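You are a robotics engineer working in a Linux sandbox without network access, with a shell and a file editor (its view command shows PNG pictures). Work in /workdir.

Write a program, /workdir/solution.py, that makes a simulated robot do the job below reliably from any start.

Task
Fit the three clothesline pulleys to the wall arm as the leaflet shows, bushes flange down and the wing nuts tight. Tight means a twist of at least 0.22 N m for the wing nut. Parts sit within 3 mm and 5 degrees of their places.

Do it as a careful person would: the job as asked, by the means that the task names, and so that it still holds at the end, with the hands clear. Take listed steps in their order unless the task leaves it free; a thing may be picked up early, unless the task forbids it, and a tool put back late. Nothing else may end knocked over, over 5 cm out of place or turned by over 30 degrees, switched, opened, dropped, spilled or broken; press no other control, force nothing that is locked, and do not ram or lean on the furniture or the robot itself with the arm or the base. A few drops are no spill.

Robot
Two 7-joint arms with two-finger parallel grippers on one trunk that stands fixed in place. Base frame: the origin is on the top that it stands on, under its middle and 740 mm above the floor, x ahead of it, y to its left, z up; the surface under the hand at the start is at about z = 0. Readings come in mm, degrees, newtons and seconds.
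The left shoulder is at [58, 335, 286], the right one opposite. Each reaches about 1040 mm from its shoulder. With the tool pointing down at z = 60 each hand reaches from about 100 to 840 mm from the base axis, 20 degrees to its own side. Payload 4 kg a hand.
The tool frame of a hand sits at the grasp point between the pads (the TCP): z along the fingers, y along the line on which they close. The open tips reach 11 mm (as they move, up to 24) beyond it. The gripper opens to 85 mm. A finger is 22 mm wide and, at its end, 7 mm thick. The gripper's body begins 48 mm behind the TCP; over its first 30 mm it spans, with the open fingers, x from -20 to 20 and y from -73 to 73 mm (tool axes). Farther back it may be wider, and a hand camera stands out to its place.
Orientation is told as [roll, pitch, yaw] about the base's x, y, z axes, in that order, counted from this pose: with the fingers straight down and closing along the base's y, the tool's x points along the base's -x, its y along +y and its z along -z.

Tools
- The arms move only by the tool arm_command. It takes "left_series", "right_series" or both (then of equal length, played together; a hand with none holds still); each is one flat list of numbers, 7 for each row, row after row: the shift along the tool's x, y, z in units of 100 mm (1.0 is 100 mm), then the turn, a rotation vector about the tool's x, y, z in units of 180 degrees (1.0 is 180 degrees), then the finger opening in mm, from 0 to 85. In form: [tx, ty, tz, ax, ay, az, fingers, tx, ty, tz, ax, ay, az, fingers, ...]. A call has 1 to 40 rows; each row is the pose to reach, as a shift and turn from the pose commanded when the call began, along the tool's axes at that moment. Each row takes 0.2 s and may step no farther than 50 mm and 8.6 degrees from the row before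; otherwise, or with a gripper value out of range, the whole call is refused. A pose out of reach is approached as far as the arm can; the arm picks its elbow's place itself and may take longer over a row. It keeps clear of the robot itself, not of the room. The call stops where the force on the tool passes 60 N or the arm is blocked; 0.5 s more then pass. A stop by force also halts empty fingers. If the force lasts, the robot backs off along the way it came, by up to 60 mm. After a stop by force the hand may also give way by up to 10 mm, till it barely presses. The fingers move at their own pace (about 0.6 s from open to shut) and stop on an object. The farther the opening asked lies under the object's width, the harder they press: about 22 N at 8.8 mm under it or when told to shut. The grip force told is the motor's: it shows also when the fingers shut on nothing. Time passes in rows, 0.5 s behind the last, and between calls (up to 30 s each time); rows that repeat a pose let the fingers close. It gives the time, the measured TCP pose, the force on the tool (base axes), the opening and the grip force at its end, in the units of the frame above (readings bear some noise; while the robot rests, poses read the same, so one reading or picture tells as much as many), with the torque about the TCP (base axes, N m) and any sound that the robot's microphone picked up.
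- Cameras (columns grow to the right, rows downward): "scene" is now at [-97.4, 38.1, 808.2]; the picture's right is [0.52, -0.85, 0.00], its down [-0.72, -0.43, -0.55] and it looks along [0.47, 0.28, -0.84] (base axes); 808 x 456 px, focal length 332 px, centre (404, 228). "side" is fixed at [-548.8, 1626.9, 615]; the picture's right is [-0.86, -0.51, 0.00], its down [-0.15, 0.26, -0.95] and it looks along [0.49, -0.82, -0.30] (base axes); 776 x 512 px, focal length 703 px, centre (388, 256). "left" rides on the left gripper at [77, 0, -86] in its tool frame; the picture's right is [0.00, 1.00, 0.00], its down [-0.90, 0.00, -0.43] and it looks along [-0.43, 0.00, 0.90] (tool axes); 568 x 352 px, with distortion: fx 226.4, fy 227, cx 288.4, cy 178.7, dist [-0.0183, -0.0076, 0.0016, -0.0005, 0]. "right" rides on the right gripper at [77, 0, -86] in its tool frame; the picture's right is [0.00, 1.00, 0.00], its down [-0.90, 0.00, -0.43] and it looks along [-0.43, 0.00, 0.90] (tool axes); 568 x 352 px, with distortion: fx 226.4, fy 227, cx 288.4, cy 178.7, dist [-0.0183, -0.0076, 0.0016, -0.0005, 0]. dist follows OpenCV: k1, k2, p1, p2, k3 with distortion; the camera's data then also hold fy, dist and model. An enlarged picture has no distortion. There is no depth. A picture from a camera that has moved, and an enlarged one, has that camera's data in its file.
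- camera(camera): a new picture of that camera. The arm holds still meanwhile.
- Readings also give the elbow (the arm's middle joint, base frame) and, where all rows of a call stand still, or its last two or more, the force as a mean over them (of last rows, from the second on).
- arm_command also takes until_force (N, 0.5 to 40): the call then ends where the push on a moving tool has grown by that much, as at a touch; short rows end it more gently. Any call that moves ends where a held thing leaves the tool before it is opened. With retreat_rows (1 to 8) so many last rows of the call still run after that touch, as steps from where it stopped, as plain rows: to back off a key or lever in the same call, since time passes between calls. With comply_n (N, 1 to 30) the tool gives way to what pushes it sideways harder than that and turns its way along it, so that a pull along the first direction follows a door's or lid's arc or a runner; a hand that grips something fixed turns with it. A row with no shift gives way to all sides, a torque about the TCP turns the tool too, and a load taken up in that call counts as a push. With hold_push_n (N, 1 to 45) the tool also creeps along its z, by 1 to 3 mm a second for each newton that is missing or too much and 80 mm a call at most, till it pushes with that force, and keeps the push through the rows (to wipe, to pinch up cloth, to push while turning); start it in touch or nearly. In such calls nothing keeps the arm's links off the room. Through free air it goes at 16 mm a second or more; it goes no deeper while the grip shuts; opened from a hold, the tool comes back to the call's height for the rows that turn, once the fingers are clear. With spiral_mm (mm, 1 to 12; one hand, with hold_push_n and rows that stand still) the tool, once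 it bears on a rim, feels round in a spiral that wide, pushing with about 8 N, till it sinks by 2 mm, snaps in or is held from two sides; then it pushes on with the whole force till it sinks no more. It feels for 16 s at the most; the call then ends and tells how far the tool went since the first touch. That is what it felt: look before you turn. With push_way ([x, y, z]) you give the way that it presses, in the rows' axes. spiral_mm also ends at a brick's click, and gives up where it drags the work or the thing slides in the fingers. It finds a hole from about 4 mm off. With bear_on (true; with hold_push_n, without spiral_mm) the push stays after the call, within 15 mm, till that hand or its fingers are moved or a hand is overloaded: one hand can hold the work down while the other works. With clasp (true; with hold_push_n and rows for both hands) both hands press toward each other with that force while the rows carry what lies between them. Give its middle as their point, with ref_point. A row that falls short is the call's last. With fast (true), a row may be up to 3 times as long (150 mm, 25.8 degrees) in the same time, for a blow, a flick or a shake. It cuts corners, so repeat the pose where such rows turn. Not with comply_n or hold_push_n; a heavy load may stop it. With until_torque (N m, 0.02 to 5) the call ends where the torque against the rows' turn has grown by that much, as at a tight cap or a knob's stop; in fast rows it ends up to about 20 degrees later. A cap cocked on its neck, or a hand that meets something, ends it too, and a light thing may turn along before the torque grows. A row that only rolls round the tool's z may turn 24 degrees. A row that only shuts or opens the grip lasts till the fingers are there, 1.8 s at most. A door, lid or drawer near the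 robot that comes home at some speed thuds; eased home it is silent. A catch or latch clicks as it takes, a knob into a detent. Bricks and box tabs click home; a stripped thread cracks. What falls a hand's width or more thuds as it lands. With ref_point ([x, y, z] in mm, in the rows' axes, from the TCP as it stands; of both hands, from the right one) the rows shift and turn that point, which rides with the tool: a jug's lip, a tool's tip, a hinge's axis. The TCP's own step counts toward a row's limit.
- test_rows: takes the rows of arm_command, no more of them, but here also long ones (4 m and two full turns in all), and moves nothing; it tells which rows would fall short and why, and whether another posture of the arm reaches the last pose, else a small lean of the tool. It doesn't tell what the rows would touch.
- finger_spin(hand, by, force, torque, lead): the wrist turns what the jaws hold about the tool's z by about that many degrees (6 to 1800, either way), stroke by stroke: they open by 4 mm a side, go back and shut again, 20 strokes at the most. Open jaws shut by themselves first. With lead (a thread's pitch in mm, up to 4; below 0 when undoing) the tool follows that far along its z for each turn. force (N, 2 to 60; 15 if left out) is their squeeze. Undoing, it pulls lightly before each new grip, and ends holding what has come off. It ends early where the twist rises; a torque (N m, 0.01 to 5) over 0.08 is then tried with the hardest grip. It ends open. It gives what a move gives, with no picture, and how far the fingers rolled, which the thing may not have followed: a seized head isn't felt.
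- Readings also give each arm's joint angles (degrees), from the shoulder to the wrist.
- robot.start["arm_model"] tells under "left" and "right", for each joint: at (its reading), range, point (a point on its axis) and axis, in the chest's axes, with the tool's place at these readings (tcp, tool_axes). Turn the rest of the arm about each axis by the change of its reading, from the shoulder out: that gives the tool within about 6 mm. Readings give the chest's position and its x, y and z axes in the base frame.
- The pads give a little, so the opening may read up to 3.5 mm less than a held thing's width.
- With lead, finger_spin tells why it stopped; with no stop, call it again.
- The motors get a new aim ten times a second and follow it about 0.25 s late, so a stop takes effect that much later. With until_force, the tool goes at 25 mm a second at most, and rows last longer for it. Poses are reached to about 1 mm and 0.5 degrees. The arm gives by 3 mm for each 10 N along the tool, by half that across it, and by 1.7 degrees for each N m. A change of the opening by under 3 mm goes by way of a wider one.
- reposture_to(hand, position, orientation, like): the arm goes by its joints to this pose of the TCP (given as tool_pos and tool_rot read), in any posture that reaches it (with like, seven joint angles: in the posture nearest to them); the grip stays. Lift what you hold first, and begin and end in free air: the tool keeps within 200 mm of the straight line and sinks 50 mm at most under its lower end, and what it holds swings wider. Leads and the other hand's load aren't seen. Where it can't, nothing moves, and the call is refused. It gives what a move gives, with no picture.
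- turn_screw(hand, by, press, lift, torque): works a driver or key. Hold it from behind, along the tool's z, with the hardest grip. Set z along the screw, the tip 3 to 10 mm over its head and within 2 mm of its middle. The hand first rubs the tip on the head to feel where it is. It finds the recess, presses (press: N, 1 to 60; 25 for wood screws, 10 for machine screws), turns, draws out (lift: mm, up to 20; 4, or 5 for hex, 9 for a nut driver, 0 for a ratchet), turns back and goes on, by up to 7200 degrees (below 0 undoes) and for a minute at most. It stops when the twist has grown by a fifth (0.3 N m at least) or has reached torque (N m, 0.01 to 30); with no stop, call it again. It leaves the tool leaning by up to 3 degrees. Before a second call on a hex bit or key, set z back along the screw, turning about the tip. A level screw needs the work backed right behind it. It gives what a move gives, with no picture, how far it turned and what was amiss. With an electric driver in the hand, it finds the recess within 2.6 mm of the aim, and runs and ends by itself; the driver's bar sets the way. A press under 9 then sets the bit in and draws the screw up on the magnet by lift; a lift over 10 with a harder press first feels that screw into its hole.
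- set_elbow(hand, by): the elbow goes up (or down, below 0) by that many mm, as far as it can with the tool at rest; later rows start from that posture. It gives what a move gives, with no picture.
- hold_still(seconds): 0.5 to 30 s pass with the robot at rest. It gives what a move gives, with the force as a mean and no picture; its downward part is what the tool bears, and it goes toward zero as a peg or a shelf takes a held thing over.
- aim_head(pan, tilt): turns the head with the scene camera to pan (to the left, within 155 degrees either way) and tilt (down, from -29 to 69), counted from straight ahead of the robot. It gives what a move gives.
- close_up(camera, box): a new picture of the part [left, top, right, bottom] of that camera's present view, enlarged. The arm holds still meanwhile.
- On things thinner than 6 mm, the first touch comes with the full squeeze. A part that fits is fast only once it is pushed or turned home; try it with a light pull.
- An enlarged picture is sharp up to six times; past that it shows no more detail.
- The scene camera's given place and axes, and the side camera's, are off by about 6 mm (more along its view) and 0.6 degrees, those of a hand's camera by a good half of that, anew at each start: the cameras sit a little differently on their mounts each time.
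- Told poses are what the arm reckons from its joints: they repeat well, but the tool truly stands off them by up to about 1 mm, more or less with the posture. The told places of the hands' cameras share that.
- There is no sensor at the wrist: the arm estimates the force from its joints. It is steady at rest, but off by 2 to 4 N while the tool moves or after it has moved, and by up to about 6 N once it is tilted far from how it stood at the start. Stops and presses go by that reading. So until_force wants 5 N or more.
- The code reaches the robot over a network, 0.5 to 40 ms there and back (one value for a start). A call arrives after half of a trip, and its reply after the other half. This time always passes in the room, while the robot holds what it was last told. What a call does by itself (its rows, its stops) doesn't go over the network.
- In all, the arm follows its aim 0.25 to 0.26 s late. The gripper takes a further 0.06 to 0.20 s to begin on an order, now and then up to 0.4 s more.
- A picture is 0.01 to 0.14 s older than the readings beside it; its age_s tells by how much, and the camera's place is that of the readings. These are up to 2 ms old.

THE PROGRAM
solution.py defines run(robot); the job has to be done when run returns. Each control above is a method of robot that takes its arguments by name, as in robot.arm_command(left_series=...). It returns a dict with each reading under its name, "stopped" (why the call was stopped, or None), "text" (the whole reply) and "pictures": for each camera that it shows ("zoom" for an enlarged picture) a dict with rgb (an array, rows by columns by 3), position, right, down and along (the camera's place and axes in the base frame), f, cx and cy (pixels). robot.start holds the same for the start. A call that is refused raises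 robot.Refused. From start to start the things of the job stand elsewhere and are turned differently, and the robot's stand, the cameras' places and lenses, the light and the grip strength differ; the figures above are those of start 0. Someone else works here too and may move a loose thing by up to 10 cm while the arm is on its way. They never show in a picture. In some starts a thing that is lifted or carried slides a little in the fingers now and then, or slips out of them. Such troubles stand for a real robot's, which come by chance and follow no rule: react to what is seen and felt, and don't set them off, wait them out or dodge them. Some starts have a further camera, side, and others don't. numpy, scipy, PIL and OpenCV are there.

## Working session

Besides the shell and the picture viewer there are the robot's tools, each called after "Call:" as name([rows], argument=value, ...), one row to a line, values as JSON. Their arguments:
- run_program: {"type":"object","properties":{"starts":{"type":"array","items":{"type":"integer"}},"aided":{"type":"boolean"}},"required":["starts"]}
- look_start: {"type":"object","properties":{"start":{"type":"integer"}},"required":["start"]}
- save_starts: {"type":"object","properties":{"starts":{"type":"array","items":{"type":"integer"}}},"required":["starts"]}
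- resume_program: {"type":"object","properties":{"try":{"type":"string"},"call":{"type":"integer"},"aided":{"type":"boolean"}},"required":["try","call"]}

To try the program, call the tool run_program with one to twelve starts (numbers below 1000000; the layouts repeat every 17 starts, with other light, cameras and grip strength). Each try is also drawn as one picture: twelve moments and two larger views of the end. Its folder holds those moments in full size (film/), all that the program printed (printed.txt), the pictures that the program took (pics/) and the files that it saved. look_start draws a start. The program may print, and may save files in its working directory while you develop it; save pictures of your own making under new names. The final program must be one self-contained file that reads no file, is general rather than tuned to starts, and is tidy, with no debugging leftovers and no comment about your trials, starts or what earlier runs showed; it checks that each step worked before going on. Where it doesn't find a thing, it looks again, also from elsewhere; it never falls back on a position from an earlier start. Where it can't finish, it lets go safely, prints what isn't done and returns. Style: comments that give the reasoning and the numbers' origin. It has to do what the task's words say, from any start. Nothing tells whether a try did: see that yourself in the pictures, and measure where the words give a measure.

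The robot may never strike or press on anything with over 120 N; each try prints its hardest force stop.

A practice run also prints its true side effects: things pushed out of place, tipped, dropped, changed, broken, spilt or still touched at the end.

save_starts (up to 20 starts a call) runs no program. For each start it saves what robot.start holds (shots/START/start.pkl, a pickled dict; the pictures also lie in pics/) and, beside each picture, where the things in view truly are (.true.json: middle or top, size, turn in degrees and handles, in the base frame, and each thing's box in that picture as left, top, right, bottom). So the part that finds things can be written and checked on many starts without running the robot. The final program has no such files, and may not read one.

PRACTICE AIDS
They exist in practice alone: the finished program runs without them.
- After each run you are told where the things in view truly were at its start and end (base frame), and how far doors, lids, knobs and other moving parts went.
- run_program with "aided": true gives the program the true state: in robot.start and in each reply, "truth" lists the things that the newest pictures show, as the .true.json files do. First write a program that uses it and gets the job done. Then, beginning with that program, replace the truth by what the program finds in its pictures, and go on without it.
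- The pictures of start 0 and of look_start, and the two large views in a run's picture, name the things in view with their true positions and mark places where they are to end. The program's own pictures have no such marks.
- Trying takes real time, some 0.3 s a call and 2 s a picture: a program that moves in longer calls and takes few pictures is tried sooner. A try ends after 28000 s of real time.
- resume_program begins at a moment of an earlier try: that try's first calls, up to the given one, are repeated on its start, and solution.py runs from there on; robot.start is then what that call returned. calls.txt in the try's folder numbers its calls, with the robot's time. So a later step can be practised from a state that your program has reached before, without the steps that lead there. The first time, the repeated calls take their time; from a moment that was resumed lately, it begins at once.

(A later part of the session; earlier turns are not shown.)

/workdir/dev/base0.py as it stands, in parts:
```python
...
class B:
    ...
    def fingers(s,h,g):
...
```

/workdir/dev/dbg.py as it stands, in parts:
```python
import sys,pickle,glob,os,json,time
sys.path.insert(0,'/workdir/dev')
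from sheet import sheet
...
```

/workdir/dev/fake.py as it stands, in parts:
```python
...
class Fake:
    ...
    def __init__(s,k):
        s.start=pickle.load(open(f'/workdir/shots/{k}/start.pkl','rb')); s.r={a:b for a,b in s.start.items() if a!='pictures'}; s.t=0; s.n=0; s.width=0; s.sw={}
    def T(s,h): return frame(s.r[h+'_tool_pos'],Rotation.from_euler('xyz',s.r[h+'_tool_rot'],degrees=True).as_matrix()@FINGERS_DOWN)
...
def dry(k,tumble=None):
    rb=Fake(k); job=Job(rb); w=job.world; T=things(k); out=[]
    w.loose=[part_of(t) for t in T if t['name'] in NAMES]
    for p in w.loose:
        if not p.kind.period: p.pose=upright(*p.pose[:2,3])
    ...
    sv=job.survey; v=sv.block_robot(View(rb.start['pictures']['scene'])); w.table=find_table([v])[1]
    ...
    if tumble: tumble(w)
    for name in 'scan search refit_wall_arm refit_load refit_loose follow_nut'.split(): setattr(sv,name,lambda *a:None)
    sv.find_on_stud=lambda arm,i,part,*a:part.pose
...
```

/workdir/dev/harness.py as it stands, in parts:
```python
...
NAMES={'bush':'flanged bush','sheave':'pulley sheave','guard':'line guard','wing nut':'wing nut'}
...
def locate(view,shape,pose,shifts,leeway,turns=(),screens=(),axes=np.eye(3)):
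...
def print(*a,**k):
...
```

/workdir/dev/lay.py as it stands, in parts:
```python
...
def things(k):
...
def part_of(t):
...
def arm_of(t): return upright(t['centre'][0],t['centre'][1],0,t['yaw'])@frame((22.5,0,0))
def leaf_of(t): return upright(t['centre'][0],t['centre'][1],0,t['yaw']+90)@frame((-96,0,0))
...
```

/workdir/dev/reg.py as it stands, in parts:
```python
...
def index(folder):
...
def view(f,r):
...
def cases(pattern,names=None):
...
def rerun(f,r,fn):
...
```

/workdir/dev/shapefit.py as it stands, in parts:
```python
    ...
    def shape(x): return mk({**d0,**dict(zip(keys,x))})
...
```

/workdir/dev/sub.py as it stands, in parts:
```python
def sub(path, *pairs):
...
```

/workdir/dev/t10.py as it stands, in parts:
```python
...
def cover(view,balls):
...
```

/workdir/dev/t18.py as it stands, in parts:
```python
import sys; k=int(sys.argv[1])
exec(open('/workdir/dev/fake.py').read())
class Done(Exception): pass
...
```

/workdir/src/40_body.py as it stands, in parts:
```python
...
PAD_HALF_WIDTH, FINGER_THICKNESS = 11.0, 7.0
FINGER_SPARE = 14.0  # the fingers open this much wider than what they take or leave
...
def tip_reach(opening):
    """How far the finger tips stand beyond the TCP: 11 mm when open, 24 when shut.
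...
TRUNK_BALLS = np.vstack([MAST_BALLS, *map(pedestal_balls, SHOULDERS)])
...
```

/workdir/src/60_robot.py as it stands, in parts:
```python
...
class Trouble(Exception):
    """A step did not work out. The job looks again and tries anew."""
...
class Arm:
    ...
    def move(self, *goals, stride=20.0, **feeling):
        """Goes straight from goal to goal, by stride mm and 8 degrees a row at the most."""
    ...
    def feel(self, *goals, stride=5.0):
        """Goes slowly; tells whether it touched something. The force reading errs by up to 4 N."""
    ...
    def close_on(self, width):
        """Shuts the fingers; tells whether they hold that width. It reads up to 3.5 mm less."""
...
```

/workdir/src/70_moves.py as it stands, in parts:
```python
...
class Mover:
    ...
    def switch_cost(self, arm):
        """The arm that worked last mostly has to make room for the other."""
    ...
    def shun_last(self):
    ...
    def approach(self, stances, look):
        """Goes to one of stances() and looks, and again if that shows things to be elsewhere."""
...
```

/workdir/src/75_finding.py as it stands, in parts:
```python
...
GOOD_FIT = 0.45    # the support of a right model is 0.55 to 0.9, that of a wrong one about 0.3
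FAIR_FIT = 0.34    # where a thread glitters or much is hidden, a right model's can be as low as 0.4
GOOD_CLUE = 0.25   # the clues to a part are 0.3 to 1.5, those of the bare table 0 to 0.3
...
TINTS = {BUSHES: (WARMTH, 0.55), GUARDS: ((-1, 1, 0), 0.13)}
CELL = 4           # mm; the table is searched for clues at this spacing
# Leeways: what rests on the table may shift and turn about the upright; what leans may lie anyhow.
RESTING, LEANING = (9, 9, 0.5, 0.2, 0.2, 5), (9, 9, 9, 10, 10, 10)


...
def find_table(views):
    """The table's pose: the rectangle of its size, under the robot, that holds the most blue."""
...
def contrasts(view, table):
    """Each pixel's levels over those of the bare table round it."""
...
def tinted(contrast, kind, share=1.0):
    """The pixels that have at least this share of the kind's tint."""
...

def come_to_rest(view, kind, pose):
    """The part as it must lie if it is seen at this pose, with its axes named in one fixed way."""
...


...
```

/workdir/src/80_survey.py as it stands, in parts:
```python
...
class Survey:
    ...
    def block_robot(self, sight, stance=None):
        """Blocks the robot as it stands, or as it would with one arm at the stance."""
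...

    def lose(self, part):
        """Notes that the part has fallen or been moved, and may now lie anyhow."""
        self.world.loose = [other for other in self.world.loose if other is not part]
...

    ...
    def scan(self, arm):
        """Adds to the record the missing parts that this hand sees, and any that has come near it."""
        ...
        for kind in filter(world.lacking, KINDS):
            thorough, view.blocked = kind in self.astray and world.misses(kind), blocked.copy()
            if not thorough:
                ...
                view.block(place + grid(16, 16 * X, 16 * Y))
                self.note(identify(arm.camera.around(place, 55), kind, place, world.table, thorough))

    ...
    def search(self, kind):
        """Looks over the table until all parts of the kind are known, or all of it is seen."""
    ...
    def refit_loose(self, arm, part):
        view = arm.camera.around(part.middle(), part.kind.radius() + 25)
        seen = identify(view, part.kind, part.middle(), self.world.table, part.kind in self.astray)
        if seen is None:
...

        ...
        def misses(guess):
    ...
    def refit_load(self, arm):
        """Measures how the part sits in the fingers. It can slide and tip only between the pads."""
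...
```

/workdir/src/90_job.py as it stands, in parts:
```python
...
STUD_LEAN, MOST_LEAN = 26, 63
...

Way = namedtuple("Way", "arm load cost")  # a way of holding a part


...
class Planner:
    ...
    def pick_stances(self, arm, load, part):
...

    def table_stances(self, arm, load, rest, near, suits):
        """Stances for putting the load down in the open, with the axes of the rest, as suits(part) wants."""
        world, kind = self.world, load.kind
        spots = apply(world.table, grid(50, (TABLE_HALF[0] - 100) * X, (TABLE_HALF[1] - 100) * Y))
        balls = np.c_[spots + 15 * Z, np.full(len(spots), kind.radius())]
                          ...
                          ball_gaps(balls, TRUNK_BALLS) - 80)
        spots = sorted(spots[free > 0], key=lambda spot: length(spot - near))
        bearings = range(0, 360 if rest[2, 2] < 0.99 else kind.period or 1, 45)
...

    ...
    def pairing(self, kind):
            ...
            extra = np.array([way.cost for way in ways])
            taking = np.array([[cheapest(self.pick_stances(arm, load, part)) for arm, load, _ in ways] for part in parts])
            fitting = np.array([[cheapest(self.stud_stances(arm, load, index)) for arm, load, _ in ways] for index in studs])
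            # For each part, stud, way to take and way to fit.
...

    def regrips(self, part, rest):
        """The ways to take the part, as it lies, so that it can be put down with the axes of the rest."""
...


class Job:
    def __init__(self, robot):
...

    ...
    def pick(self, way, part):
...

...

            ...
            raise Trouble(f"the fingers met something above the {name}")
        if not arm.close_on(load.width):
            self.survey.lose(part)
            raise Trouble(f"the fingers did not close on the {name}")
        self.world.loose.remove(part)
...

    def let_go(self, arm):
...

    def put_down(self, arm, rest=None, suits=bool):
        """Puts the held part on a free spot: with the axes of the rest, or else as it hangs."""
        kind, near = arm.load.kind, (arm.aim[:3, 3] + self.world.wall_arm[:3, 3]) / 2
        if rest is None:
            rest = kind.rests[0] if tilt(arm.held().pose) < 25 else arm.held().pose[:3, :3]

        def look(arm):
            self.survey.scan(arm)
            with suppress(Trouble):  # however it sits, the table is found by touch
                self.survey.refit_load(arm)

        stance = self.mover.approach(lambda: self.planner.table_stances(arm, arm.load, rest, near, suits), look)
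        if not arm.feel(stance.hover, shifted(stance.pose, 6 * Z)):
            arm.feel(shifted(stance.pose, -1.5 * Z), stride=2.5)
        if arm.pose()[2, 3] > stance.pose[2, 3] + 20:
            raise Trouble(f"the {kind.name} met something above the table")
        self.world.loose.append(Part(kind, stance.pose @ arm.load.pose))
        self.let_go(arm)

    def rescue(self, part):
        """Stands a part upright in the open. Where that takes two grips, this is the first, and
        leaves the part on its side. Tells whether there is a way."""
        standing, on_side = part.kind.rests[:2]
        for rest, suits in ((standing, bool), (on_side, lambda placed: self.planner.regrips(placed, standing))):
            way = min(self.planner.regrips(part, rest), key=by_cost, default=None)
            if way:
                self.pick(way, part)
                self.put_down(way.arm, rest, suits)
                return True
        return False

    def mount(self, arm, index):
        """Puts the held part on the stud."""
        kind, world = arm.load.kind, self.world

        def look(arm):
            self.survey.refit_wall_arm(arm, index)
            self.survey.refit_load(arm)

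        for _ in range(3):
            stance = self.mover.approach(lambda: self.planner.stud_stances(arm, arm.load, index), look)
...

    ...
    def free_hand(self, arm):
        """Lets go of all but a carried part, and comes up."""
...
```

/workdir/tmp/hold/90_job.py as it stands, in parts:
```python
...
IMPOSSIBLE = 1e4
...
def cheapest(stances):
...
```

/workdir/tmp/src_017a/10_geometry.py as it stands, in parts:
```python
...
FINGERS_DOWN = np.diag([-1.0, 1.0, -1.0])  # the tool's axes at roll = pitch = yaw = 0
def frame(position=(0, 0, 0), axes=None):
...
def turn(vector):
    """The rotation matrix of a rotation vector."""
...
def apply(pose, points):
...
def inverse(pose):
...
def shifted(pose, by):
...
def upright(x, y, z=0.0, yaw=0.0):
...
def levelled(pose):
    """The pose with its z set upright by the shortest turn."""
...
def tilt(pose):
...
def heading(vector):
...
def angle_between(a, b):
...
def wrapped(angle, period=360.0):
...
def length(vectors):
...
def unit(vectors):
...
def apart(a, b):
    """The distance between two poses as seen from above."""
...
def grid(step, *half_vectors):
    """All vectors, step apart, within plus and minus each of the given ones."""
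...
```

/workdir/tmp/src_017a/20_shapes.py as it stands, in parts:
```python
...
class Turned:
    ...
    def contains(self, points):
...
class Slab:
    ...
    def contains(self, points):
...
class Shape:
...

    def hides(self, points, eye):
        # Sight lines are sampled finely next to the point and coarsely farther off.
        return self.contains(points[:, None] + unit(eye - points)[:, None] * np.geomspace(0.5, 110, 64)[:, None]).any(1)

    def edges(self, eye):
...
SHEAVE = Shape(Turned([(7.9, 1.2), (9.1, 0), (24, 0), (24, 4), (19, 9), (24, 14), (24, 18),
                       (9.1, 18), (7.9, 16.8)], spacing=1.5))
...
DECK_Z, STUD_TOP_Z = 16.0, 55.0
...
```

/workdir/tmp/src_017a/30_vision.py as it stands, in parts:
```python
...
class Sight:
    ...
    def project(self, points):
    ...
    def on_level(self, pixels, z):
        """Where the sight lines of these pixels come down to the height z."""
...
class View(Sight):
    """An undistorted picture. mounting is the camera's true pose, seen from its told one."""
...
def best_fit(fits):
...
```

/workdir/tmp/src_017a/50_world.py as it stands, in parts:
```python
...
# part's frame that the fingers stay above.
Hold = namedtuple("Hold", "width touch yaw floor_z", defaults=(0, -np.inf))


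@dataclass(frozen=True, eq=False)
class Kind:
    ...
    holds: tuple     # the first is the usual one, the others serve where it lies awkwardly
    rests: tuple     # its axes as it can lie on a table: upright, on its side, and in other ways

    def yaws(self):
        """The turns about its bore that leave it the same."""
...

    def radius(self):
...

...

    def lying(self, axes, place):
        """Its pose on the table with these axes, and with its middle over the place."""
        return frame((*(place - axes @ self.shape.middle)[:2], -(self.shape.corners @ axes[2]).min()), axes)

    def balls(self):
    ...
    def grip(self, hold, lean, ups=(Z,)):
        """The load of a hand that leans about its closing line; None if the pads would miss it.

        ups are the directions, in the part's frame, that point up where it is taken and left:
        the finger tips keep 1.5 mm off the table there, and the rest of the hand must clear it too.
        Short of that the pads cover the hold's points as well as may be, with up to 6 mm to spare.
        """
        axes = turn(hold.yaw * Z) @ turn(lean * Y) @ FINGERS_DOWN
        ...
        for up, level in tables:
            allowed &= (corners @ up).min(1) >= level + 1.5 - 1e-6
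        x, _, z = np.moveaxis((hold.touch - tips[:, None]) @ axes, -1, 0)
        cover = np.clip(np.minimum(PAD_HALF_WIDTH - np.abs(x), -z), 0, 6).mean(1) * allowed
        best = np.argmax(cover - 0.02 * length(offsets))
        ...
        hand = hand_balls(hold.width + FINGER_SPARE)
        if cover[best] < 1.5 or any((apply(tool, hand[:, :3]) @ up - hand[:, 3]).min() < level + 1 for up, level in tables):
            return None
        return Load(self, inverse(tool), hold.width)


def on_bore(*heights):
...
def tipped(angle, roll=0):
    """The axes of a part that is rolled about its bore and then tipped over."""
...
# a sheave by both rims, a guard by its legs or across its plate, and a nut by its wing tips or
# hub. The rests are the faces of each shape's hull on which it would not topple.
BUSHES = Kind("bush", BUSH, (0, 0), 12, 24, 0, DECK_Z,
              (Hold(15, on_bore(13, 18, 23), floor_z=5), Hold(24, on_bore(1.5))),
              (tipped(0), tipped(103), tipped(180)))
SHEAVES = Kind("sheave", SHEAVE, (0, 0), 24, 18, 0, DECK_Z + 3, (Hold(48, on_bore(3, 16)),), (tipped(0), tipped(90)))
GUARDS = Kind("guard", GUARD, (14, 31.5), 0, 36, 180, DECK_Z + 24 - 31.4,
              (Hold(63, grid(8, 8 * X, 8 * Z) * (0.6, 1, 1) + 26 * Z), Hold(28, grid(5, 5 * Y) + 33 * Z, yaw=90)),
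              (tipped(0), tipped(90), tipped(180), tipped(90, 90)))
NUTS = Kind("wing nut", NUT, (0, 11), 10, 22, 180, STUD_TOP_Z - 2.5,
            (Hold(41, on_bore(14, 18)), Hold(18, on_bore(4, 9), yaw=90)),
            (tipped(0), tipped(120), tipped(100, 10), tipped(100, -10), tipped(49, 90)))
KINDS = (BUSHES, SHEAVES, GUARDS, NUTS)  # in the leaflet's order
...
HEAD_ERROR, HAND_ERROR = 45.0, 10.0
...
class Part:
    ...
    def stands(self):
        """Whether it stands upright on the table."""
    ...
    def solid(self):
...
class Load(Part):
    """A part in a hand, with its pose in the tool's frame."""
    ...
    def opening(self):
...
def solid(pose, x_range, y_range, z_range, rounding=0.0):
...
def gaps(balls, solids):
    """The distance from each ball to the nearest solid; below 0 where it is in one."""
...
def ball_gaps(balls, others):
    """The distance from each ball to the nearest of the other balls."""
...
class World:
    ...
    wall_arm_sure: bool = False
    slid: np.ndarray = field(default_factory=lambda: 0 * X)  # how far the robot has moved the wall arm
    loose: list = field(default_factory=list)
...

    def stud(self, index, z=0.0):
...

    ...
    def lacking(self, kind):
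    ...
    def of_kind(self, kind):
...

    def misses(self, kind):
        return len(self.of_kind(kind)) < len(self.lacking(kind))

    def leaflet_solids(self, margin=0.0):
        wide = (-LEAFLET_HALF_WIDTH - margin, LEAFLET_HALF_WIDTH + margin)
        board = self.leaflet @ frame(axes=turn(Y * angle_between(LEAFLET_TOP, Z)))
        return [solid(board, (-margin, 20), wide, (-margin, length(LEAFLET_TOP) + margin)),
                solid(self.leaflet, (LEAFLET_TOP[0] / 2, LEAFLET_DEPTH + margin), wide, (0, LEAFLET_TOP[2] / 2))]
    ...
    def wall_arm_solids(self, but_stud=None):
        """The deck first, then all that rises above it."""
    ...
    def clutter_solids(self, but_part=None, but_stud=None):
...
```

```bash
cd /workdir && cat > /tmp/e2.py <<'EOF'
import sys; sys.path.insert(0,'/workdir/dev')
from sub import *
sub('50_world.py',
('''    rests: tuple     # its axes as it can lie on a table: upright, on its side, and in other ways
''','''    rests: tuple     # its axes as it can lie on a table: upright, on its side, and in other ways
    slack: float     # set down with up to this tilt, it rocks onto its base
'''),
('''    def lying(self, axes, place):
        """Its pose on the table with these axes, and with its middle over the place."""
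        return frame((*(place - axes @ self.shape.middle)[:2], -(self.shape.corners @ axes[2]).min()), axes)
''','''    def lying(self, axes, place, level=0.0):
        """Its pose with these axes, with its lowest point on the level and its middle over the place."""
        return frame((*(place - axes @ self.shape.middle)[:2], level - (self.shape.corners @ axes[2]).min()), axes)
'''),
('''        the finger tips keep 1.5 mm off the table there, and the rest of the hand must clear it too.
        Short of that the pads cover the hold's points as well as may be, with up to 6 mm to spare.
''','''        the finger tips keep TIP_GAP off the table there, and the rest of the hand must clear it too.
        Short of that the pads cover the hold's points as well as may be. They reach up to 12 mm
        past them, so that a part that slides in the fingers is still held.
'''),
('level + 1.5 - 1e-6','level + TIP_GAP - 1e-6'),
('np.clip(np.minimum(PAD_HALF_WIDTH - np.abs(x), -z), 0, 6).mean(1) * allowed','np.clip(np.minimum(2 * (PAD_HALF_WIDTH - np.abs(x)), -z), 0, 12).mean(1) * allowed'),
('''        if cover[best] < 1.5 or any((apply(tool, hand[:, :3]) @ up - hand[:, 3]).min() < level + 1 for up, level in tables):
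            return None
        return Load(self, inverse(tool), hold.width)
''','''        clear = all((apply(tool, hand[:, :3]) @ up - hand[:, 3]).min() > level + 0.5 for up, level in tables)
        return Load(self, inverse(tool), hold.width) if clear and cover[best] >= 1.5 else None
'''),
('''Hold = namedtuple("Hold", "width touch yaw floor_z", defaults=(0, -np.inf))
''','''Hold = namedtuple("Hold", "width touch yaw floor_z", defaults=(0, -np.inf))
TIP_GAP = 1.2  # the tool stands off its told pose by up to 1 mm
'''),
('''# hub. The rests are the faces of each shape's hull on which it would not topple.
''','''# hub. The rests are the faces of each shape's hull on which it would not topple, and the slack
# is 0.6 of the tilt at which it would.
'''),
('(tipped(0), tipped(103), tipped(180)))','(tipped(0), tipped(103), tipped(180)), 30)'),
('''SHEAVES = Kind("sheave", SHEAVE, (0, 0), 24, 18, 0, DECK_Z + 3, (Hold(48, on_bore(3, 16)),), (tipped(0), tipped(90)))''',
 '''SHEAVES = Kind("sheave", SHEAVE, (0, 0), 24, 18, 0, DECK_Z + 3,
               (Hold(48, on_bore(3, 16)),),
               (tipped(0), tipped(90)), 40)'''),
('tipped(180), tipped(90, 90)))','tipped(180), tipped(90, 90)), 16)'),
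('tipped(100, 10), tipped(100, -10), tipped(49, 90)))','tipped(99, 10), tipped(99, -10), tipped(49, 90)), 30)'),
('''    def misses(self, kind):
        return len(self.of_kind(kind)) < len(self.lacking(kind))

''',''))
sub('20_shapes.py',
('''    def hides(self, points, eye):
        # Sight lines are sampled finely next to the point and coarsely farther off.
        return self.contains(points[:, None] + unit(eye - points)[:, None] * np.geomspace(0.5, 110, 64)[:, None]).any(1)
''','''    def filling(self):
        """Points that fill the shape, 1.3 mm apart."""
        points = self.middle + grid(1.3, *np.diag(np.ptp(self.corners, axis=0) / 2))
        return points[self.contains(points)]

    def hides(self, points, eye):
        # Sight lines are sampled finely next to the point and coarsely farther off.
        steps = np.geomspace(0.5, 110, 64)[:, None]
        return self.contains(points[:, None] + unit(eye - points)[:, None] * steps).any(1)
'''))
s=open('/workdir/src/80_survey.py').read().replace('world.misses(kind)','self.misses(kind)'); open('/workdir/src/80_survey.py','w').write(s)
sub('80_survey.py',
('''    def lose(self, part):
''','''    def misses(self, kind):
        """Whether a part of the kind is needed that is neither known to lie somewhere nor held."""
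        held = [arm.load for arm in self.mover.arms if arm.load and arm.load.kind is kind]
        return len(self.world.of_kind(kind) + held) < len(self.world.lacking(kind))

    def lose(self, part):
'''),
('kind, place, world.table, thorough))','kind, place, world, thorough))'),
('part.middle(), self.world.table, part.kind in self.astray)','part.middle(), self.world, part.kind in self.astray)'))

between('75_finding.py','def come_to_rest(view, kind, pose):',None,
'''def come_to_rest(view, kind, pose, level):
    """The part as it must lie if it is seen at this pose, with its axes named in one fixed way."""
    if kind is SHEAVES and tilt(pose) > 90:  # it is the same both ways up
        pose = pose @ frame(kind.height * Z, turn(180 * X))
    if tilt(pose) < 8:
        pose = levelled(pose)
    elif tilt(pose) > 172:
        pose = levelled(pose @ frame(axes=turn(180 * X))) @ frame(axes=turn(180 * X))
    # Its size tells its distance only roughly; unless it lies on something else, the level tells it.
    above, ray = apply(pose, kind.shape.corners)[:, 2].min() - level, pose[:3, 3] - view.eye
    if above < 6:
        pose = shifted(pose, -ray * above / ray[2])
    # The pads close along a level line. That suits a round part's y, and any other that is nearly level.
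    roll = wrapped(heading(pose[2, :3]), kind.period or 360)
    return Part(kind, pose @ upright(0, 0, 0, roll) if not kind.period or abs(roll) < 16 else pose)


def find_resting(view, kind, axes, place, level):
    """Looks for the part near the place, with these axes or any turn of them about the upright."""
    leeway, turns = (FLAT, kind.turns(90)) if axes[2, 2] ** 2 > 0.99 else (LYING, [180 * Z])
    return locate(view, kind.shape, kind.lying(axes, place, level), (20 * X, 20 * Y), leeway, turns)


def find_leaning(view, kind, place, level):
    """Looks for the part near the place, tipped in any way."""
    rolls = (0, 45, 90, 135) if kind.period else [0]
    poses = [kind.lying(turn(bearing * Z) @ tipped(angle, roll), place, level) for bearing, angle, roll
             in itertools.product(range(0, 360, 15), range(0, 91 if kind is SHEAVES else 181, 15), rolls)]
    step = kind.radius() / 10
    rough = search(view, kind.shape, poses, grid(step, 20 * X, 20 * Y), step)[:8]
    return best_fit(locate(view, kind.shape, pose, (5 * step * X, 5 * step * Y), LEANING, 6 * np.eye(3))
                    for _, pose in rough)


def identify(view, kind, point, world, thorough):
    """The part of the kind that stands near the point or, if thorough, lies there anyhow; else None."""
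    def place_on(level):
        return view.on_level(view.project(point), level + kind.height / 2)

    def gap_to(solids, level):
        return gaps(np.r_[place_on(level), 0], solids)

    if thorough and kind in TINTS:
        # Among so many poses, some would fit the edges of other things.
        own = cv2.medianBlur(np.uint8(tinted(contrasts(view, world.table), kind, 0.7)), 5)
        view.heeded = np.float32(cv2.distanceTransform(1 - own, cv2.DIST_L2, 3) < 3 * view.scale)
    on_deck = thorough and gap_to(world.wall_arm_solids()[:1], DECK_Z) < kind.height / 2 + 1
    level, fits = DECK_Z * on_deck, []
    for axes in kind.rests if thorough else kind.rests[:1]:
        fits.append(find_resting(view, kind, axes, place_on(level), level))
        if fits[-1][0] > SURE_FIT:
            break
    else:
        others = world.wall_arm_solids() + world.leaflet_solids()
        others += [part.solid() for part in world.loose if length(part.middle() - point) > 1]
        if thorough and gap_to(others, level) < kind.radius() + HAND_ERROR:
            support, pose = find_leaning(view, kind, place_on(level), level)
            fits.append((support - 0.1, pose))
    support, pose = best_fit(fits)
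    return come_to_rest(view, kind, pose, level) if support > GOOD_FIT else None
''')
sub('75_finding.py',
('''# Leeways: what rests on the table may shift and turn about the upright; what leans may lie anyhow.
RESTING, LEANING = (9, 9, 0.5, 0.2, 0.2, 5), (9, 9, 9, 10, 10, 10)
''','''# Leeways: what lies flat may shift and turn about the upright, what lies on its side may also
# rock a little, and what leans on something may lie anyhow.
FLAT, LYING, LEANING = (9, 9, 0.5, 0.2, 0.2, 5), (9, 9, 1, 4, 4, 5), (9, 9, 9, 10, 10, 10)
'''),
('''FAIR_FIT = 0.34 ''','''SURE_FIT = 0.65    # no wrong model gets this far
FAIR_FIT = 0.34 '''))

sub('90_job.py',
('''Way = namedtuple("Way", "arm load cost")  # a way of holding a part
''','''# A way of holding a part and, if it is to be put down, the axes that it is to have then.
Way = namedtuple("Way", "arm load cost rest", defaults=[None])
'''),
('''    def table_stances(self, arm, load, rest, near, suits):
        """Stances for putting the load down in the open, with the axes of the rest, as suits(part) wants."""
        world, kind = self.world, load.kind
''','''    def table_stances(self, arm, load, rest, near, suits):
        """Stances for putting the load down in the open, with the axes of the rest, as suits(part) wants."""
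        world, kind = self.world, load.kind
'''),
('''for arm, load, _ in ways] for part in parts])''','''for arm, load, *_ in ways] for part in parts])'''),
('''for arm, load, _ in ways] for index in studs])''','''for arm, load, *_ in ways] for index in studs])'''))
between('90_job.py','    def regrips(self, part, rest):','class Job:',
'''    def ways(self, part, load, cost, rest):
        ways = [Way(arm, load, cost + cheapest(self.pick_stances(arm, load, part)) + self.mover.switch_cost(arm), rest)
                for arm in self.mover.arms]
        return [way for way in ways if way.cost < IMPOSSIBLE]

    def regrips(self, part, rest):
        """The ways to take the part, as it lies, so that it can be left to lie with the axes of the rest."""
        kind, ways = part.kind, []
        for hold, lean in itertools.product(kind.holds, range(-180, 180, 6)):
            wrist = turn(hold.yaw * Z) @ turn(lean * Y) @ Z  # the way to it, in the part's frame
            axes = rest
            if rest is kind.rests[0]:  # where the hand would lean by over 25 degrees, the part's slack helps
                slack = np.clip(lean - np.clip(lean, -25, 25), -kind.slack, kind.slack)
                axes = tipped(-slack, -hold.yaw)
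            ups = [max((lie[2] @ turn(yaw * Z) for yaw in kind.yaws()), key=wrist.dot)
                   for lie in (part.pose[:3, :3], axes)]
            leans = np.array([angle_between(up, wrist) for up in ups])
            load = leans.max() < MOST_LEAN and kind.grip(hold, lean, ups)
            if load:
                ways += self.ways(part, load, leans @ leans / 200 + 10 * (hold is not kind.holds[0]), axes)
        return ways

    def pinches(self, part):
        """The ways to take the part from straight above, wherever the pads would face each other on it."""
        points, ways = apply(part.pose, part.kind.shape.filling()), []
        for yaw, aside, share in itertools.product(range(0, 180, 15), (0, -7, 7), (0, 0.5)):
            axes = turn(yaw * Z)
            local = (points - points.mean(0) * (1, 1, 0)) @ axes
            tips_z = local[:, 2].min() + TIP_GAP + share * np.ptp(local[:, 2])
            between = local[(np.abs(local[:, 0] - aside) < PAD_HALF_WIDTH) & (local[:, 2] > tips_z)]
            if len(between) < 50:
                continue
            first, last = (between[side * between[:, 1] > (side * between[:, 1]).max() - 2].mean(0) for side in (-1, 1))
            width, skew = np.ptp(between[:, 1]) + 1, angle_between(last - first, Y)
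            if skew < 25 and width + FINGER_SPARE < 85:  # 25 degrees lie well within the pads' friction
                middle = points.mean(0) * (1, 1, 0) + axes @ (aside, (first + last)[1] / 2, tips_z + tip_reach(width))
                for way_round in (0, 180):
                    tool = frame(middle, turn((yaw + way_round) * Z) @ FINGERS_DOWN)
                    load = Load(part.kind, inverse(tool) @ part.pose, width)
                    ways += self.ways(part, load, skew / 3 + abs(aside) / 2 + 8 * share, part.pose[:3, :3])
        return ways


''')
sub('90_job.py',
('''        if not arm.close_on(load.width):
            self.survey.lose(part)
''','''        # A part that has tumbled may well turn in the closing fingers.
        if not arm.close_on(load.width) and (part.stands() or arm.opening() < 3):
            self.survey.lose(part)
'''))
between('90_job.py','    def put_down(self, arm, rest=None, suits=bool):','    def mount(self, arm, index):',
'''    def put_down(self, arm, rest=None, suits=bool):
        """Puts the held part on a free spot: with the axes of the rest, or else as it hangs."""
        kind, near = arm.load.kind, arm.aim[:3, 3]
        if rest is None:
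            rest = kind.rests[0] if tilt(arm.held().pose) < 25 else arm.held().pose[:3, :3]

        def look(arm):
            self.survey.scan(arm)
            with suppress(Trouble):  # however it sits, the table is found by touch
                self.survey.refit_load(arm)

        stance = self.mover.approach(lambda: self.planner.table_stances(arm, arm.load, rest, near, suits), look)
        if not arm.feel(stance.hover, shifted(stance.pose, 6 * Z)):
            arm.feel(shifted(stance.pose, -1.5 * Z), stride=2.5)
        if arm.pose()[2, 3] > stance.pose[2, 3] + 20:
            raise Trouble(f"the {kind.name} met something above the table")
        pose = stance.pose @ arm.load.pose
        if tilt(pose) < kind.slack + 5:
            pose = kind.lying(levelled(pose)[:3, :3], apply(pose, kind.shape.middle))
        self.world.loose.append(Part(kind, pose))
        self.let_go(arm)

    def rescue(self, part):
        """Brings a part that lies awkwardly a step nearer to standing in the open; tells whether it can.

        The part is stood up if one grip will do for that. Else it is laid on its side where the next
        grip will, or just taken out into the open.
        """
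        planner, (standing, on_side) = self.planner, part.kind.rests[:2]
        plans = ((partial(planner.regrips, part, standing), bool),
                 (partial(planner.regrips, part, on_side), lambda placed: planner.regrips(placed, standing)),
                 (partial(planner.pinches, part), bool))
        for ways, suits in plans:
            for way in sorted(ways(), key=by_cost)[:3]:
                if planner.table_stances(way.arm, way.load, way.rest, part.middle(), suits):
                    self.pick(way, part)
                    self.put_down(way.arm, way.rest, suits)
                    return True
        return False

''')
sub('90_job.py',('key=lambda spot: length(spot - near))','key=lambda spot: length(spot - (near + world.wall_arm[:3, 3]) / 2))'))
EOF
python3 /tmp/e2.py && cat > dev/t26.py <<'EOF'
from dbg import *
for k in KINDS:
    for lean in (0,-10,10,-25,25,-40):
        l=k.grip(k.holds[0],lean)
        print(k.name,lean,None if not l else (inverse(l.pose)@[0,0,tip_reach(l.width),1])[:3].round(1),end='; ')
    print(len(k.shape.filling()))
# sign of the slack
for hold in NUTS.holds:
    print((tipped(-30,-hold.yaw)[2]).round(2),(turn(hold.yaw*Z)@turn(30*Y)@Z).round(2))
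EOF
python3 dev/t26.py; cat dev/t16.py
```

```text
bush 0 [0. 0. 5.]; bush -10 [6.5 0.  7. ]; bush 10 [-6.5  0.   7. ]; bush -25 [9.4 0.  9.7]; bush 25 [-9.4  0.   9.7]; bush -40 [10.1  0.  12.1]; 1732
sheave 0 [0.  0.  1.5]; sheave -10 [7.2 0.  3.2]; sheave 10 [-7.2  0.   3.2]; sheave -25 [10.   0.   5.9]; sheave 25 [-10.    0.    5.9]; sheave -40 [8.8 0.  8.4]; 10920
guard 0 [0. 0. 6.]; guard -10 [3.5 0.  6.3]; guard 10 [-3.5  0.   6.3]; guard -25 [8.5 0.  7.9]; guard 25 [-8.5  0.   7.9]; guard -40 [12.9  0.  10.7]; 4842
wing nut 0 [0. 0. 2.]; wing nut -10 [4.8 0.  3.1]; wing nut 10 [-4.8  0.   3.1]; wing nut -25 [9.1 0.  5.9]; wing nut 25 [-9.1  0.   5.9]; wing nut -40 [11.   0.   8.3]; 1442
[0.5  0.   0.87] [0.5  0.   0.87]
[0.   0.5  0.87] [0.   0.5  0.87]
from scans import *
for f,n0,kind in(('runs/015_start9',268,GUARDS),('runs/015_start13',139,SHEAVES)):
    recs=[r for r in records(f+'/locate.pkl') if r['n']>n0 and r['name']==NAMES[kind.name]][:60]
    truth={}
    for line in open(f+'/calls.jsonl'):
        c=json.loads(line); truth[c['n']]=c['r'].get('truth')
    ims=[];lab=[]
    for r in recs:
        T=[t for t in (truth[r['n']] or []) if t['name']==NAMES[kind.name] and t['tilt']>5 and length(np.array(t['centre'][:2])-r['pose'][:2,3])<30]
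        if not T or len(ims)>=1: continue
        v=view_of(f,r); v.blocked[:]=0; t=time.time(); pl=r['pose'][:3,3]
        P=identify(v,kind,pl+9*Z,records(f+'/scans.pkl')[0]['table'],True); t=time.time(); rs=[find_resting(v,kind,a,pl)[0] for a in kind.rests]; t1=time.time()-t; s,p=find_leaning(v,kind,pl)
        print(f,r['n'],np.round(rs,2),'%.1fs leaning %.2f'%(t1,s),P.middle().round(1),'tilt %.1f'%tilt(P.pose),T[0]['centre'],T[0]['tilt'],'%.1fs'%(time.time()-t))
        ims.append(draw(v,kind.shape,P.pose)); ims.append(np.uint8(v.rgb*(.4+.6*v.heeded[...,None])))
    if ims: sheet(ims,'tmp/%s.png'%kind.name,2)
```

```bash
cd /workdir && sed -i 's/np.minimum(2 \* (PAD_HALF_WIDTH - np.abs(x)), -z), 0, 12)/np.minimum(1.4 * (PAD_HALF_WIDTH - np.abs(x)), -z), 0, 12)/' src/50_world.py && cat > dev/t27.py <<'EOF'
# planning of rescues on made-up tumbles
import sys
ARGS=sys.argv[1:]; sys.argv=['x']
exec(open('/workdir/dev/fake.py').read())
def setup(k):
    rb=Fake(k); job=Job(rb); w=job.world; T=things(k)
    w.loose=[part_of(t) for t in T if t['name'] in NAMES]
    w.wall_arm=arm_of([t for t in T if t['name']=='wall arm'][0]); w.leaflet=leaf_of([t for t in T if t['name']=='leaflet'][0]); w.doubt=HAND_ERROR; w.wall_arm_sure=True
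    sv=job.survey; v=sv.block_robot(View(rb.start['pictures']['scene'])); w.table=find_table([v])[1]
    for a in job.arms: a.camera.calibrated=True; a.move(shifted(a.aim,Z*(372-a.aim[2,3])))
    for name in 'scan search refit_wall_arm refit_load refit_loose follow_nut'.split(): setattr(sv,name,lambda *a:None)
    return rb,job,w
def trial(seed,kind,ri,near_deck):
    rng=np.random.default_rng(seed); k=seed%17; rb,job,w=setup(k)
    for kk in KINDS[:KINDS.index(kind)]:
        w.loose=[p for p in w.loose if p.kind is not kk]
        for f in w.fitted: f.append(Part(kk,upright(0,0,kk.seat_z)))
    part=w.of_kind(kind)[rng.integers(3)]; w.loose.remove(part); pts=kind.shape.filling()[::7]
    for _ in range(3000):
        u=rng.random(); place=part.pose[:3,3]*u+(1-u)*w.stud(rng.integers(3))[:3,3]+rng.normal(0,30,3)
        pose=kind.lying(turn(rng.random()*360*Z)@kind.rests[ri],place); b=np.c_[apply(pose,pts),np.zeros(len(pts))]
        g=gaps(b,w.clutter_solids()+w.leaflet_solids()).min()
        if g>0 and ball_gaps(b,TRUNK_BALLS).min()>0 and (g<4 or not near_deck): break
    class V: eye=pose[:3,3]+300*Z
    part=come_to_rest(V,kind,pose,0); w.loose.append(part); out=[]
    _pick=job.pick
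    def pick(way,p): rb.width=way.load.width; out.append('%s w%.0f@%.0f>%.0f c%.0f'%(way.arm.hand[0],way.load.width,tilt(p.pose),tilt(frame(axes=way.rest)),way.cost)); _pick(way,p)
    job.pick=pick; t=time.process_time(); ok=False
    for step in range(5):
        try:
            for a in job.arms: job.free_hand(a)
            held=[a for a in job.arms if a.load]
            if held: job.put_down(held[0]); part=w.loose[-1]; out.append('put')
            elif not job.rescue(part): out.append('NOWAY'); break
            part=w.loose[-1]
            if part.stands(): ok=True; break
        except Trouble as e: out.append('[%s]'%str(e)[:30]); job.mover.shun_last()
    print('OK  ' if ok else 'FAIL',seed,kind.name,ri,'gap %.0f'%g,place[:2].round(),'; '.join(out),'robot %.0f cpu %.0f'%(rb.t,time.process_time()-t),flush=True)
    return job,part
if ARGS:
    for seed in range(int(ARGS[0]),int(ARGS[1])):
        for kind in KINDS:
            for ri in range(1,len(kind.rests)):
                trial(seed*31+ri*5+KINDS.index(kind),kind,ri,seed%2)
EOF
(timeout 500 python3 dev/t27.py 0 3 > tmp/r0.txt 2>&1 &) ; timeout 500 python3 dev/t27.py 3 6 > tmp/r1.txt 2>&1; sleep 5; cat tmp/r0.txt tmp/r1.txt
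```

```text
OK   5 bush 1 gap 64 [174. 425.] l w15@103>29 c16 robot 35 cpu 1
OK   10 bush 2 gap 10 [154. 334.] r w24@180>103 c30; l w15@103>30 c23 robot 85 cpu 4
OK   6 sheave 1 gap 64 [265. 166.] r w48@90>40 c6 robot 54 cpu 1
OK   7 guard 1 gap 29 [429.  59.] r w63@90>16 c16 robot 28 cpu 0
OK   12 guard 2 gap 106 [ 574. -156.] r w63@180>90 c21; l w63@90>16 c21 robot 83 cpu 5
OK   17 guard 3 gap 24 [328. -57.] r w28@90>16 c24 robot 32 cpu 0
OK   8 wing nut 1 gap 44 [ 200. -140.] r w41@120>30 c26 robot 34 cpu 1
OK   13 wing nut 2 gap 86 [ 356. -201.] r w41@99>30 c12 robot 38 cpu 0
OK   18 wing nut 3 gap 78 [287. -63.] l w41@99>30 c12 robot 39 cpu 0
OK   23 wing nut 4 gap 66 [294. -43.] r w18@49>23 c13 robot 26 cpu 0
OK   36 bush 1 gap 0 [265. 152.] r w29@103>103 c7; r w15@103>30 c14 robot 74 cpu 9
OK   41 bush 2 gap 3 [344. 345.] l w24@180>103 c28; l w15@103>30 c13 robot 68 cpu 4
OK   37 sheave 1 gap 2 [199. 181.] r w48@90>40 c13 robot 50 cpu 1
OK   38 guard 1 gap 4 [308. 277.] r w69@90>90 c6; r w63@90>16 c17 robot 65 cpu 2
OK   43 guard 2 gap 2 [342. 123.] l w66@180>180 c4; l w63@180>90 c24; l w63@90>16 c18 robot 98 cpu 4
OK   48 guard 3 gap 2 [181. -61.] l w41@90>90 c8; l w28@90>16 c24 robot 59 cpu 2
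OK   39 wing nut 1 gap 3 [265. 116.] r w19@120>120 c11; r w41@120>30 c20 robot 65 cpu 2
OK   44 wing nut 2 gap 0 [359. 238.] l w13@99>99 c15; l w41@99>30 c12 robot 56 cpu 2
OK   49 wing nut 3 gap 0 [364. 183.] r w13@99>99 c16; r w41@99>30 c16 robot 64 cpu 2
OK   54 wing nut 4 gap 1 [231. -70.] l w21@49>49 c4; l w18@49>23 c13 robot 52 cpu 2
OK   67 bush 1 gap 52 [369. 356.] l w15@103>30 c16 robot 36 cpu 1
OK   72 bush 2 gap 47 [404. 380.] r w24@180>103 c25; l w15@103>30 c20 robot 66 cpu 3
OK   68 sheave 1 gap 95 [238. 545.] l w48@90>40 c7 robot 38 cpu 1
OK   69 guard 1 gap 59 [482. -60.] r w63@90>16 c14 robot 32 cpu 0
OK   74 guard 2 gap 33 [294. -38.] l w63@180>90 c22; l w63@90>16 c14 robot 80 cpu 2
OK   79 guard 3 gap 23 [283. 195.] l w28@90>16 c24 robot 36 cpu 0
OK   70 wing nut 1 gap 64 [407. 102.] r w41@120>120 c0; r w41@120>30 c25 robot 63 cpu 1
OK   75 wing nut 2 gap 114 [191. 105.] l w41@99>30 c12 robot 45 cpu 2
OK   80 wing nut 3 gap 49 [459.  82.] r w41@99>30 c15 robot 40 cpu 0
OK   85 wing nut 4 gap 23 [411.  98.] l w18@49>29 c19 robot 29 cpu 1
OK   98 bush 1 gap 3 [240. 143.] r w24@103>103 c18; r w15@103>30 c13 robot 76 cpu 7
OK   103 bush 2 gap 3 [267. 426.] l w24@180>103 c28; l w15@103>30 c27 robot 65 cpu 11
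OK   99 sheave 1 gap 3 [236. 267.] l w48@90>40 c16 robot 37 cpu 1
OK   100 guard 1 gap 0 [333. -45.] l w70@90>90 c1; l w63@90>16 c17 robot 64 cpu 2
OK   105 guard 2 gap 2 [ 198. -129.] l w28@180>180 c2; l w63@180>90 c20; l w63@90>16 c23 robot 86 cpu 2
OK   110 guard 3 gap 3 [427.  30.] r w27@90>90 c4; r w28@90>16 c24 robot 61 cpu 2
OK   101 wing nut 1 gap 0 [392. 312.] l w16@120>120 c12; l w41@120>30 c22 robot 63 cpu 2
OK   106 wing nut 2 gap 4 [273. 329.] r w35@99>99 c5; r w41@99>30 c16 robot 67 cpu 2
OK   111 wing nut 3 gap 4 [331.  73.] l w35@99>99 c7; l w41@99>30 c17 robot 75 cpu 2
FAIL 116 wing nut 4 gap 1 [131.   7.] NOWAY robot 3 cpu 1
OK   129 bush 1 gap 13 [326. 337.] r w15@103>30 c27 robot 53 cpu 2
OK   134 bush 2 gap 62 [241. 105.] l w24@180>103 c25; r w15@103>30 c21 robot 75 cpu 5
OK   130 sheave 1 gap 7 [391. 268.] l w48@90>40 c8 robot 31 cpu 1
OK   131 guard 1 gap 85 [ 547. -153.] r w63@90>16 c14 robot 41 cpu 0
OK   136 guard 2 gap 45 [ 290. -209.] l w63@180>90 c20; l w63@90>16 c14 robot 75 cpu 3
OK   141 guard 3 gap 83 [ 444. -207.] l w28@90>16 c24 robot 55 cpu 5
OK   132 wing nut 1 gap 105 [ 274. -155.] l w41@120>120 c0; l w41@120>30 c22 robot 89 cpu 1
OK   137 wing nut 2 gap 37 [405. 166.] l w41@99>30 c27 robot 36 cpu 0
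OK   142 wing nut 3 gap 13 [325. 122.] r w41@99>30 c23 robot 55 cpu 1
OK   147 wing nut 4 gap 65 [241. 227.] r w18@49>23 c13 robot 40 cpu 0
OK   160 bush 1 gap 2 [274. 358.] l w28@103>103 c8; l w15@103>30 c13 robot 60 cpu 6
OK   165 bush 2 gap 1 [313. 180.] r w24@180>180 c12; r w24@180>103 c25; r w15@103>30 c18 robot 104 cpu 16
OK   161 sheave 1 gap 3 [269. 249.] r w48@90>40 c17 robot 51 cpu 1
OK   162 guard 1 gap 2 [343.  28.] l w63@90>16 c22 robot 52 cpu 1
OK   167 guard 2 gap 1 [225.  62.] l w63@180>90 c28; l w63@90>16 c17 robot 79 cpu 1
OK   172 guard 3 gap 0 [341.  -7.] l w44@90>90 c4; l w28@90>16 c24 robot 69 cpu 2
OK   163 wing nut 1 gap 1 [255. 246.] r w20@120>120 c18; r w41@120>30 c20 robot 74 cpu 2
OK   168 wing nut 2 gap 1 [107. 132.] r w13@99>99 c11; r w41@99>30 c12 robot 69 cpu 2
OK   173 wing nut 3 gap 1 [261.  71.] l w35@99>99 c10; l w41@99>30 c17 robot 56 cpu 2
OK   178 wing nut 4 gap 1 [283.  48.] r w31@49>49 c18; r w18@49>23 c13 robot 63 cpu 2
```

```bash
cd /workdir && cat > dev/t28.py <<'EOF'
from reg import *
part=int(sys.argv[1]); out=[]
for k,(f,r) in enumerate(cases('runs/016_*')):
    s=r['result'][0]
    if k%2!=part or (r['name']=='wing nut' and (s>.6 or s<.35) and k%10>1): continue
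    if r['name']=='wall arm' and r['leeway'][0]==9: continue
    s2,p=rerun(f,r,locate)
    out.append((f[14:],r['n'],r['name'],tuple(r['leeway']),s,s2,length((p-r['result'][1])[:3,3])))
    pickle.dump(out,open(f'tmp/reg{part}.pkl','wb'))
EOF
(timeout 560 python3 dev/t28.py 0 &) ; timeout 560 python3 dev/t28.py 1; sleep 8; python3 - <<'EOF'
import pickle,numpy as np,collections
R=pickle.load(open('/workdir/tmp/reg0.pkl','rb'))+pickle.load(open('/workdir/tmp/reg1.pkl','rb'))
G=collections.defaultdict(list)
for r in R: G[r[2],r[3]].append(r)
for k,v in sorted(G.items()):
    a=np.array([r[4:] for r in v]); ok=a[:,0]>.45
    print(k,len(v),'acc',np.percentile(a[ok,1],[0,5,50]).round(2) if ok.any() else '','rej',np.percentile(a[~ok,1],[50,95,100]).round(2) if (~ok).any() else '', [(r[0],r[1],round(float(r[4]),2),round(float(r[5]),2)) for r in v if (r[4]>.45)!=(r[5]>.47)][:7])
EOF
```

```text
('flanged bush', (3, 1, 0.1, 0.2, 0.2, 2)) 27 acc [0.71 0.71 0.77] rej  []
('flanged bush', (3, 1, 3, 1, 6, 2)) 27 acc [0.69 0.71 0.78] rej  []
('flanged bush', (4, 4, 3, 0.5, 0.5, 5)) 18 acc [0.79 0.79 0.81] rej  []
('flanged bush', (9, 9, 0.1, 0.1, 0.1, 1)) 32 acc [0.76 0.76 0.82] rej [0.07 0.13 0.13] []
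('flanged bush', (9, 9, 0.5, 0.2, 0.2, 5)) 53 acc [0.57 0.78 0.85] rej [0.26 0.67 0.91] [('10', 106, 0.25, 0.91)]
('flanged bush', (9, 9, 9, 0.3, 0.3, 5)) 3 acc [0.83 0.84 0.86] rej  []
('line guard', (3, 1, 0.1, 0.2, 0.2, 2)) 20 acc [0.48 0.5  0.72] rej  []
('line guard', (3, 1, 3, 1, 6, 2)) 20 acc [0.63 0.67 0.74] rej  []
('line guard', (4, 4, 3, 0.5, 0.5, 5)) 15 acc [0.7  0.71 0.75] rej  []
('line guard', (9, 9, 0.1, 0.1, 0.1, 1)) 14 acc [0.64 0.66 0.73] rej  []
('line guard', (9, 9, 0.5, 0.2, 0.2, 5)) 38 acc [0.59 0.65 0.77] rej [0.3 0.3 0.3] []
('line guard', (9, 9, 9, 0.3, 0.3, 5)) 15 acc [0.64 0.66 0.75] rej  []
('pulley sheave', (3, 1, 0.1, 0.2, 0.2, 2)) 33 acc [0.58 0.62 0.74] rej  []
('pulley sheave', (3, 1, 3, 1, 6, 2)) 33 acc [0.6  0.65 0.75] rej  []
('pulley sheave', (4, 4, 3, 0.5, 0.5, 5)) 17 acc [0.71 0.71 0.8 ] rej  []
('pulley sheave', (9, 9, 0.1, 0.1, 0.1, 1)) 17 acc [0.76 0.77 0.87] rej  []
('pulley sheave', (9, 9, 0.5, 0.2, 0.2, 5)) 102 acc [0.28 0.33 0.87] rej [0.12 0.22 0.22] [('5', 366, 0.47, 0.3), ('5', 405, 0.47, 0.29), ('5', 633, 0.5, 0.33), ('5', 667, 0.49, 0.28), ('5', 700, 0.58, 0.37), ('5', 440, 0.59, 0.44)]
('pulley sheave', (9, 9, 9, 0.3, 0.3, 5)) 15 acc [0.71 0.76 0.85] rej  []
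('stud', (9, 9, 0.1, 0.1, 0.1, 1)) 72 acc [0.49 0.55 0.66] rej [0.57 0.59 0.59] [('10', 86, 0.17, 0.48), ('4', 88, 0.06, 0.57), ('5', 129, 0.12, 0.59)]
('wall arm', (0.1, 3, 0.3, 0.1, 0.1, 2)) 89 acc [0.36 0.43 0.77] rej [0. 0. 0.] [('15', 68, 0.61, 0.36), ('5', 54, 0.62, 0.39), ('5', 252, 0.49, 0.37), ('10', 309, 0.56, 0.41), ('13', 500, 0.48, 0.39)]
('wing nut', (3, 1, 0.1, 0.2, 0.2, 2)) 7 acc [0.51 0.52 0.6 ] rej [0.4  0.5  0.51] [('15', 804, 0.45, 0.51)]
('wing nut', (3, 1, 3, 1, 6, 2)) 6 acc [0.52 0.54 0.71] rej [0.76 0.76 0.76] [('15', 564, 0.42, 0.76)]
('wing nut', (4, 4, 0.5, 0.5, 0.5, 5)) 39 acc [0.68 0.7  0.8 ] rej  []
('wing nut', (4, 4, 3, 0.5, 0.5, 5)) 2 acc [0.78 0.78 0.81] rej  []
('wing nut', (9, 9, 0.5, 0.2, 0.2, 5)) 159 acc [0.2  0.24 0.59] rej [0.22 0.42 0.64] [('13', 467, 0.46, 0.44), ('13', 634, 0.53, 0.28), ('13', 657, 0.43, 0.55), ('13', 658, 0.46, 0.39), ('15', 791, 0.47, 0.46), ('15', 792, 0.48, 0.24), ('13', 633, 0.36, 0.58)]
```

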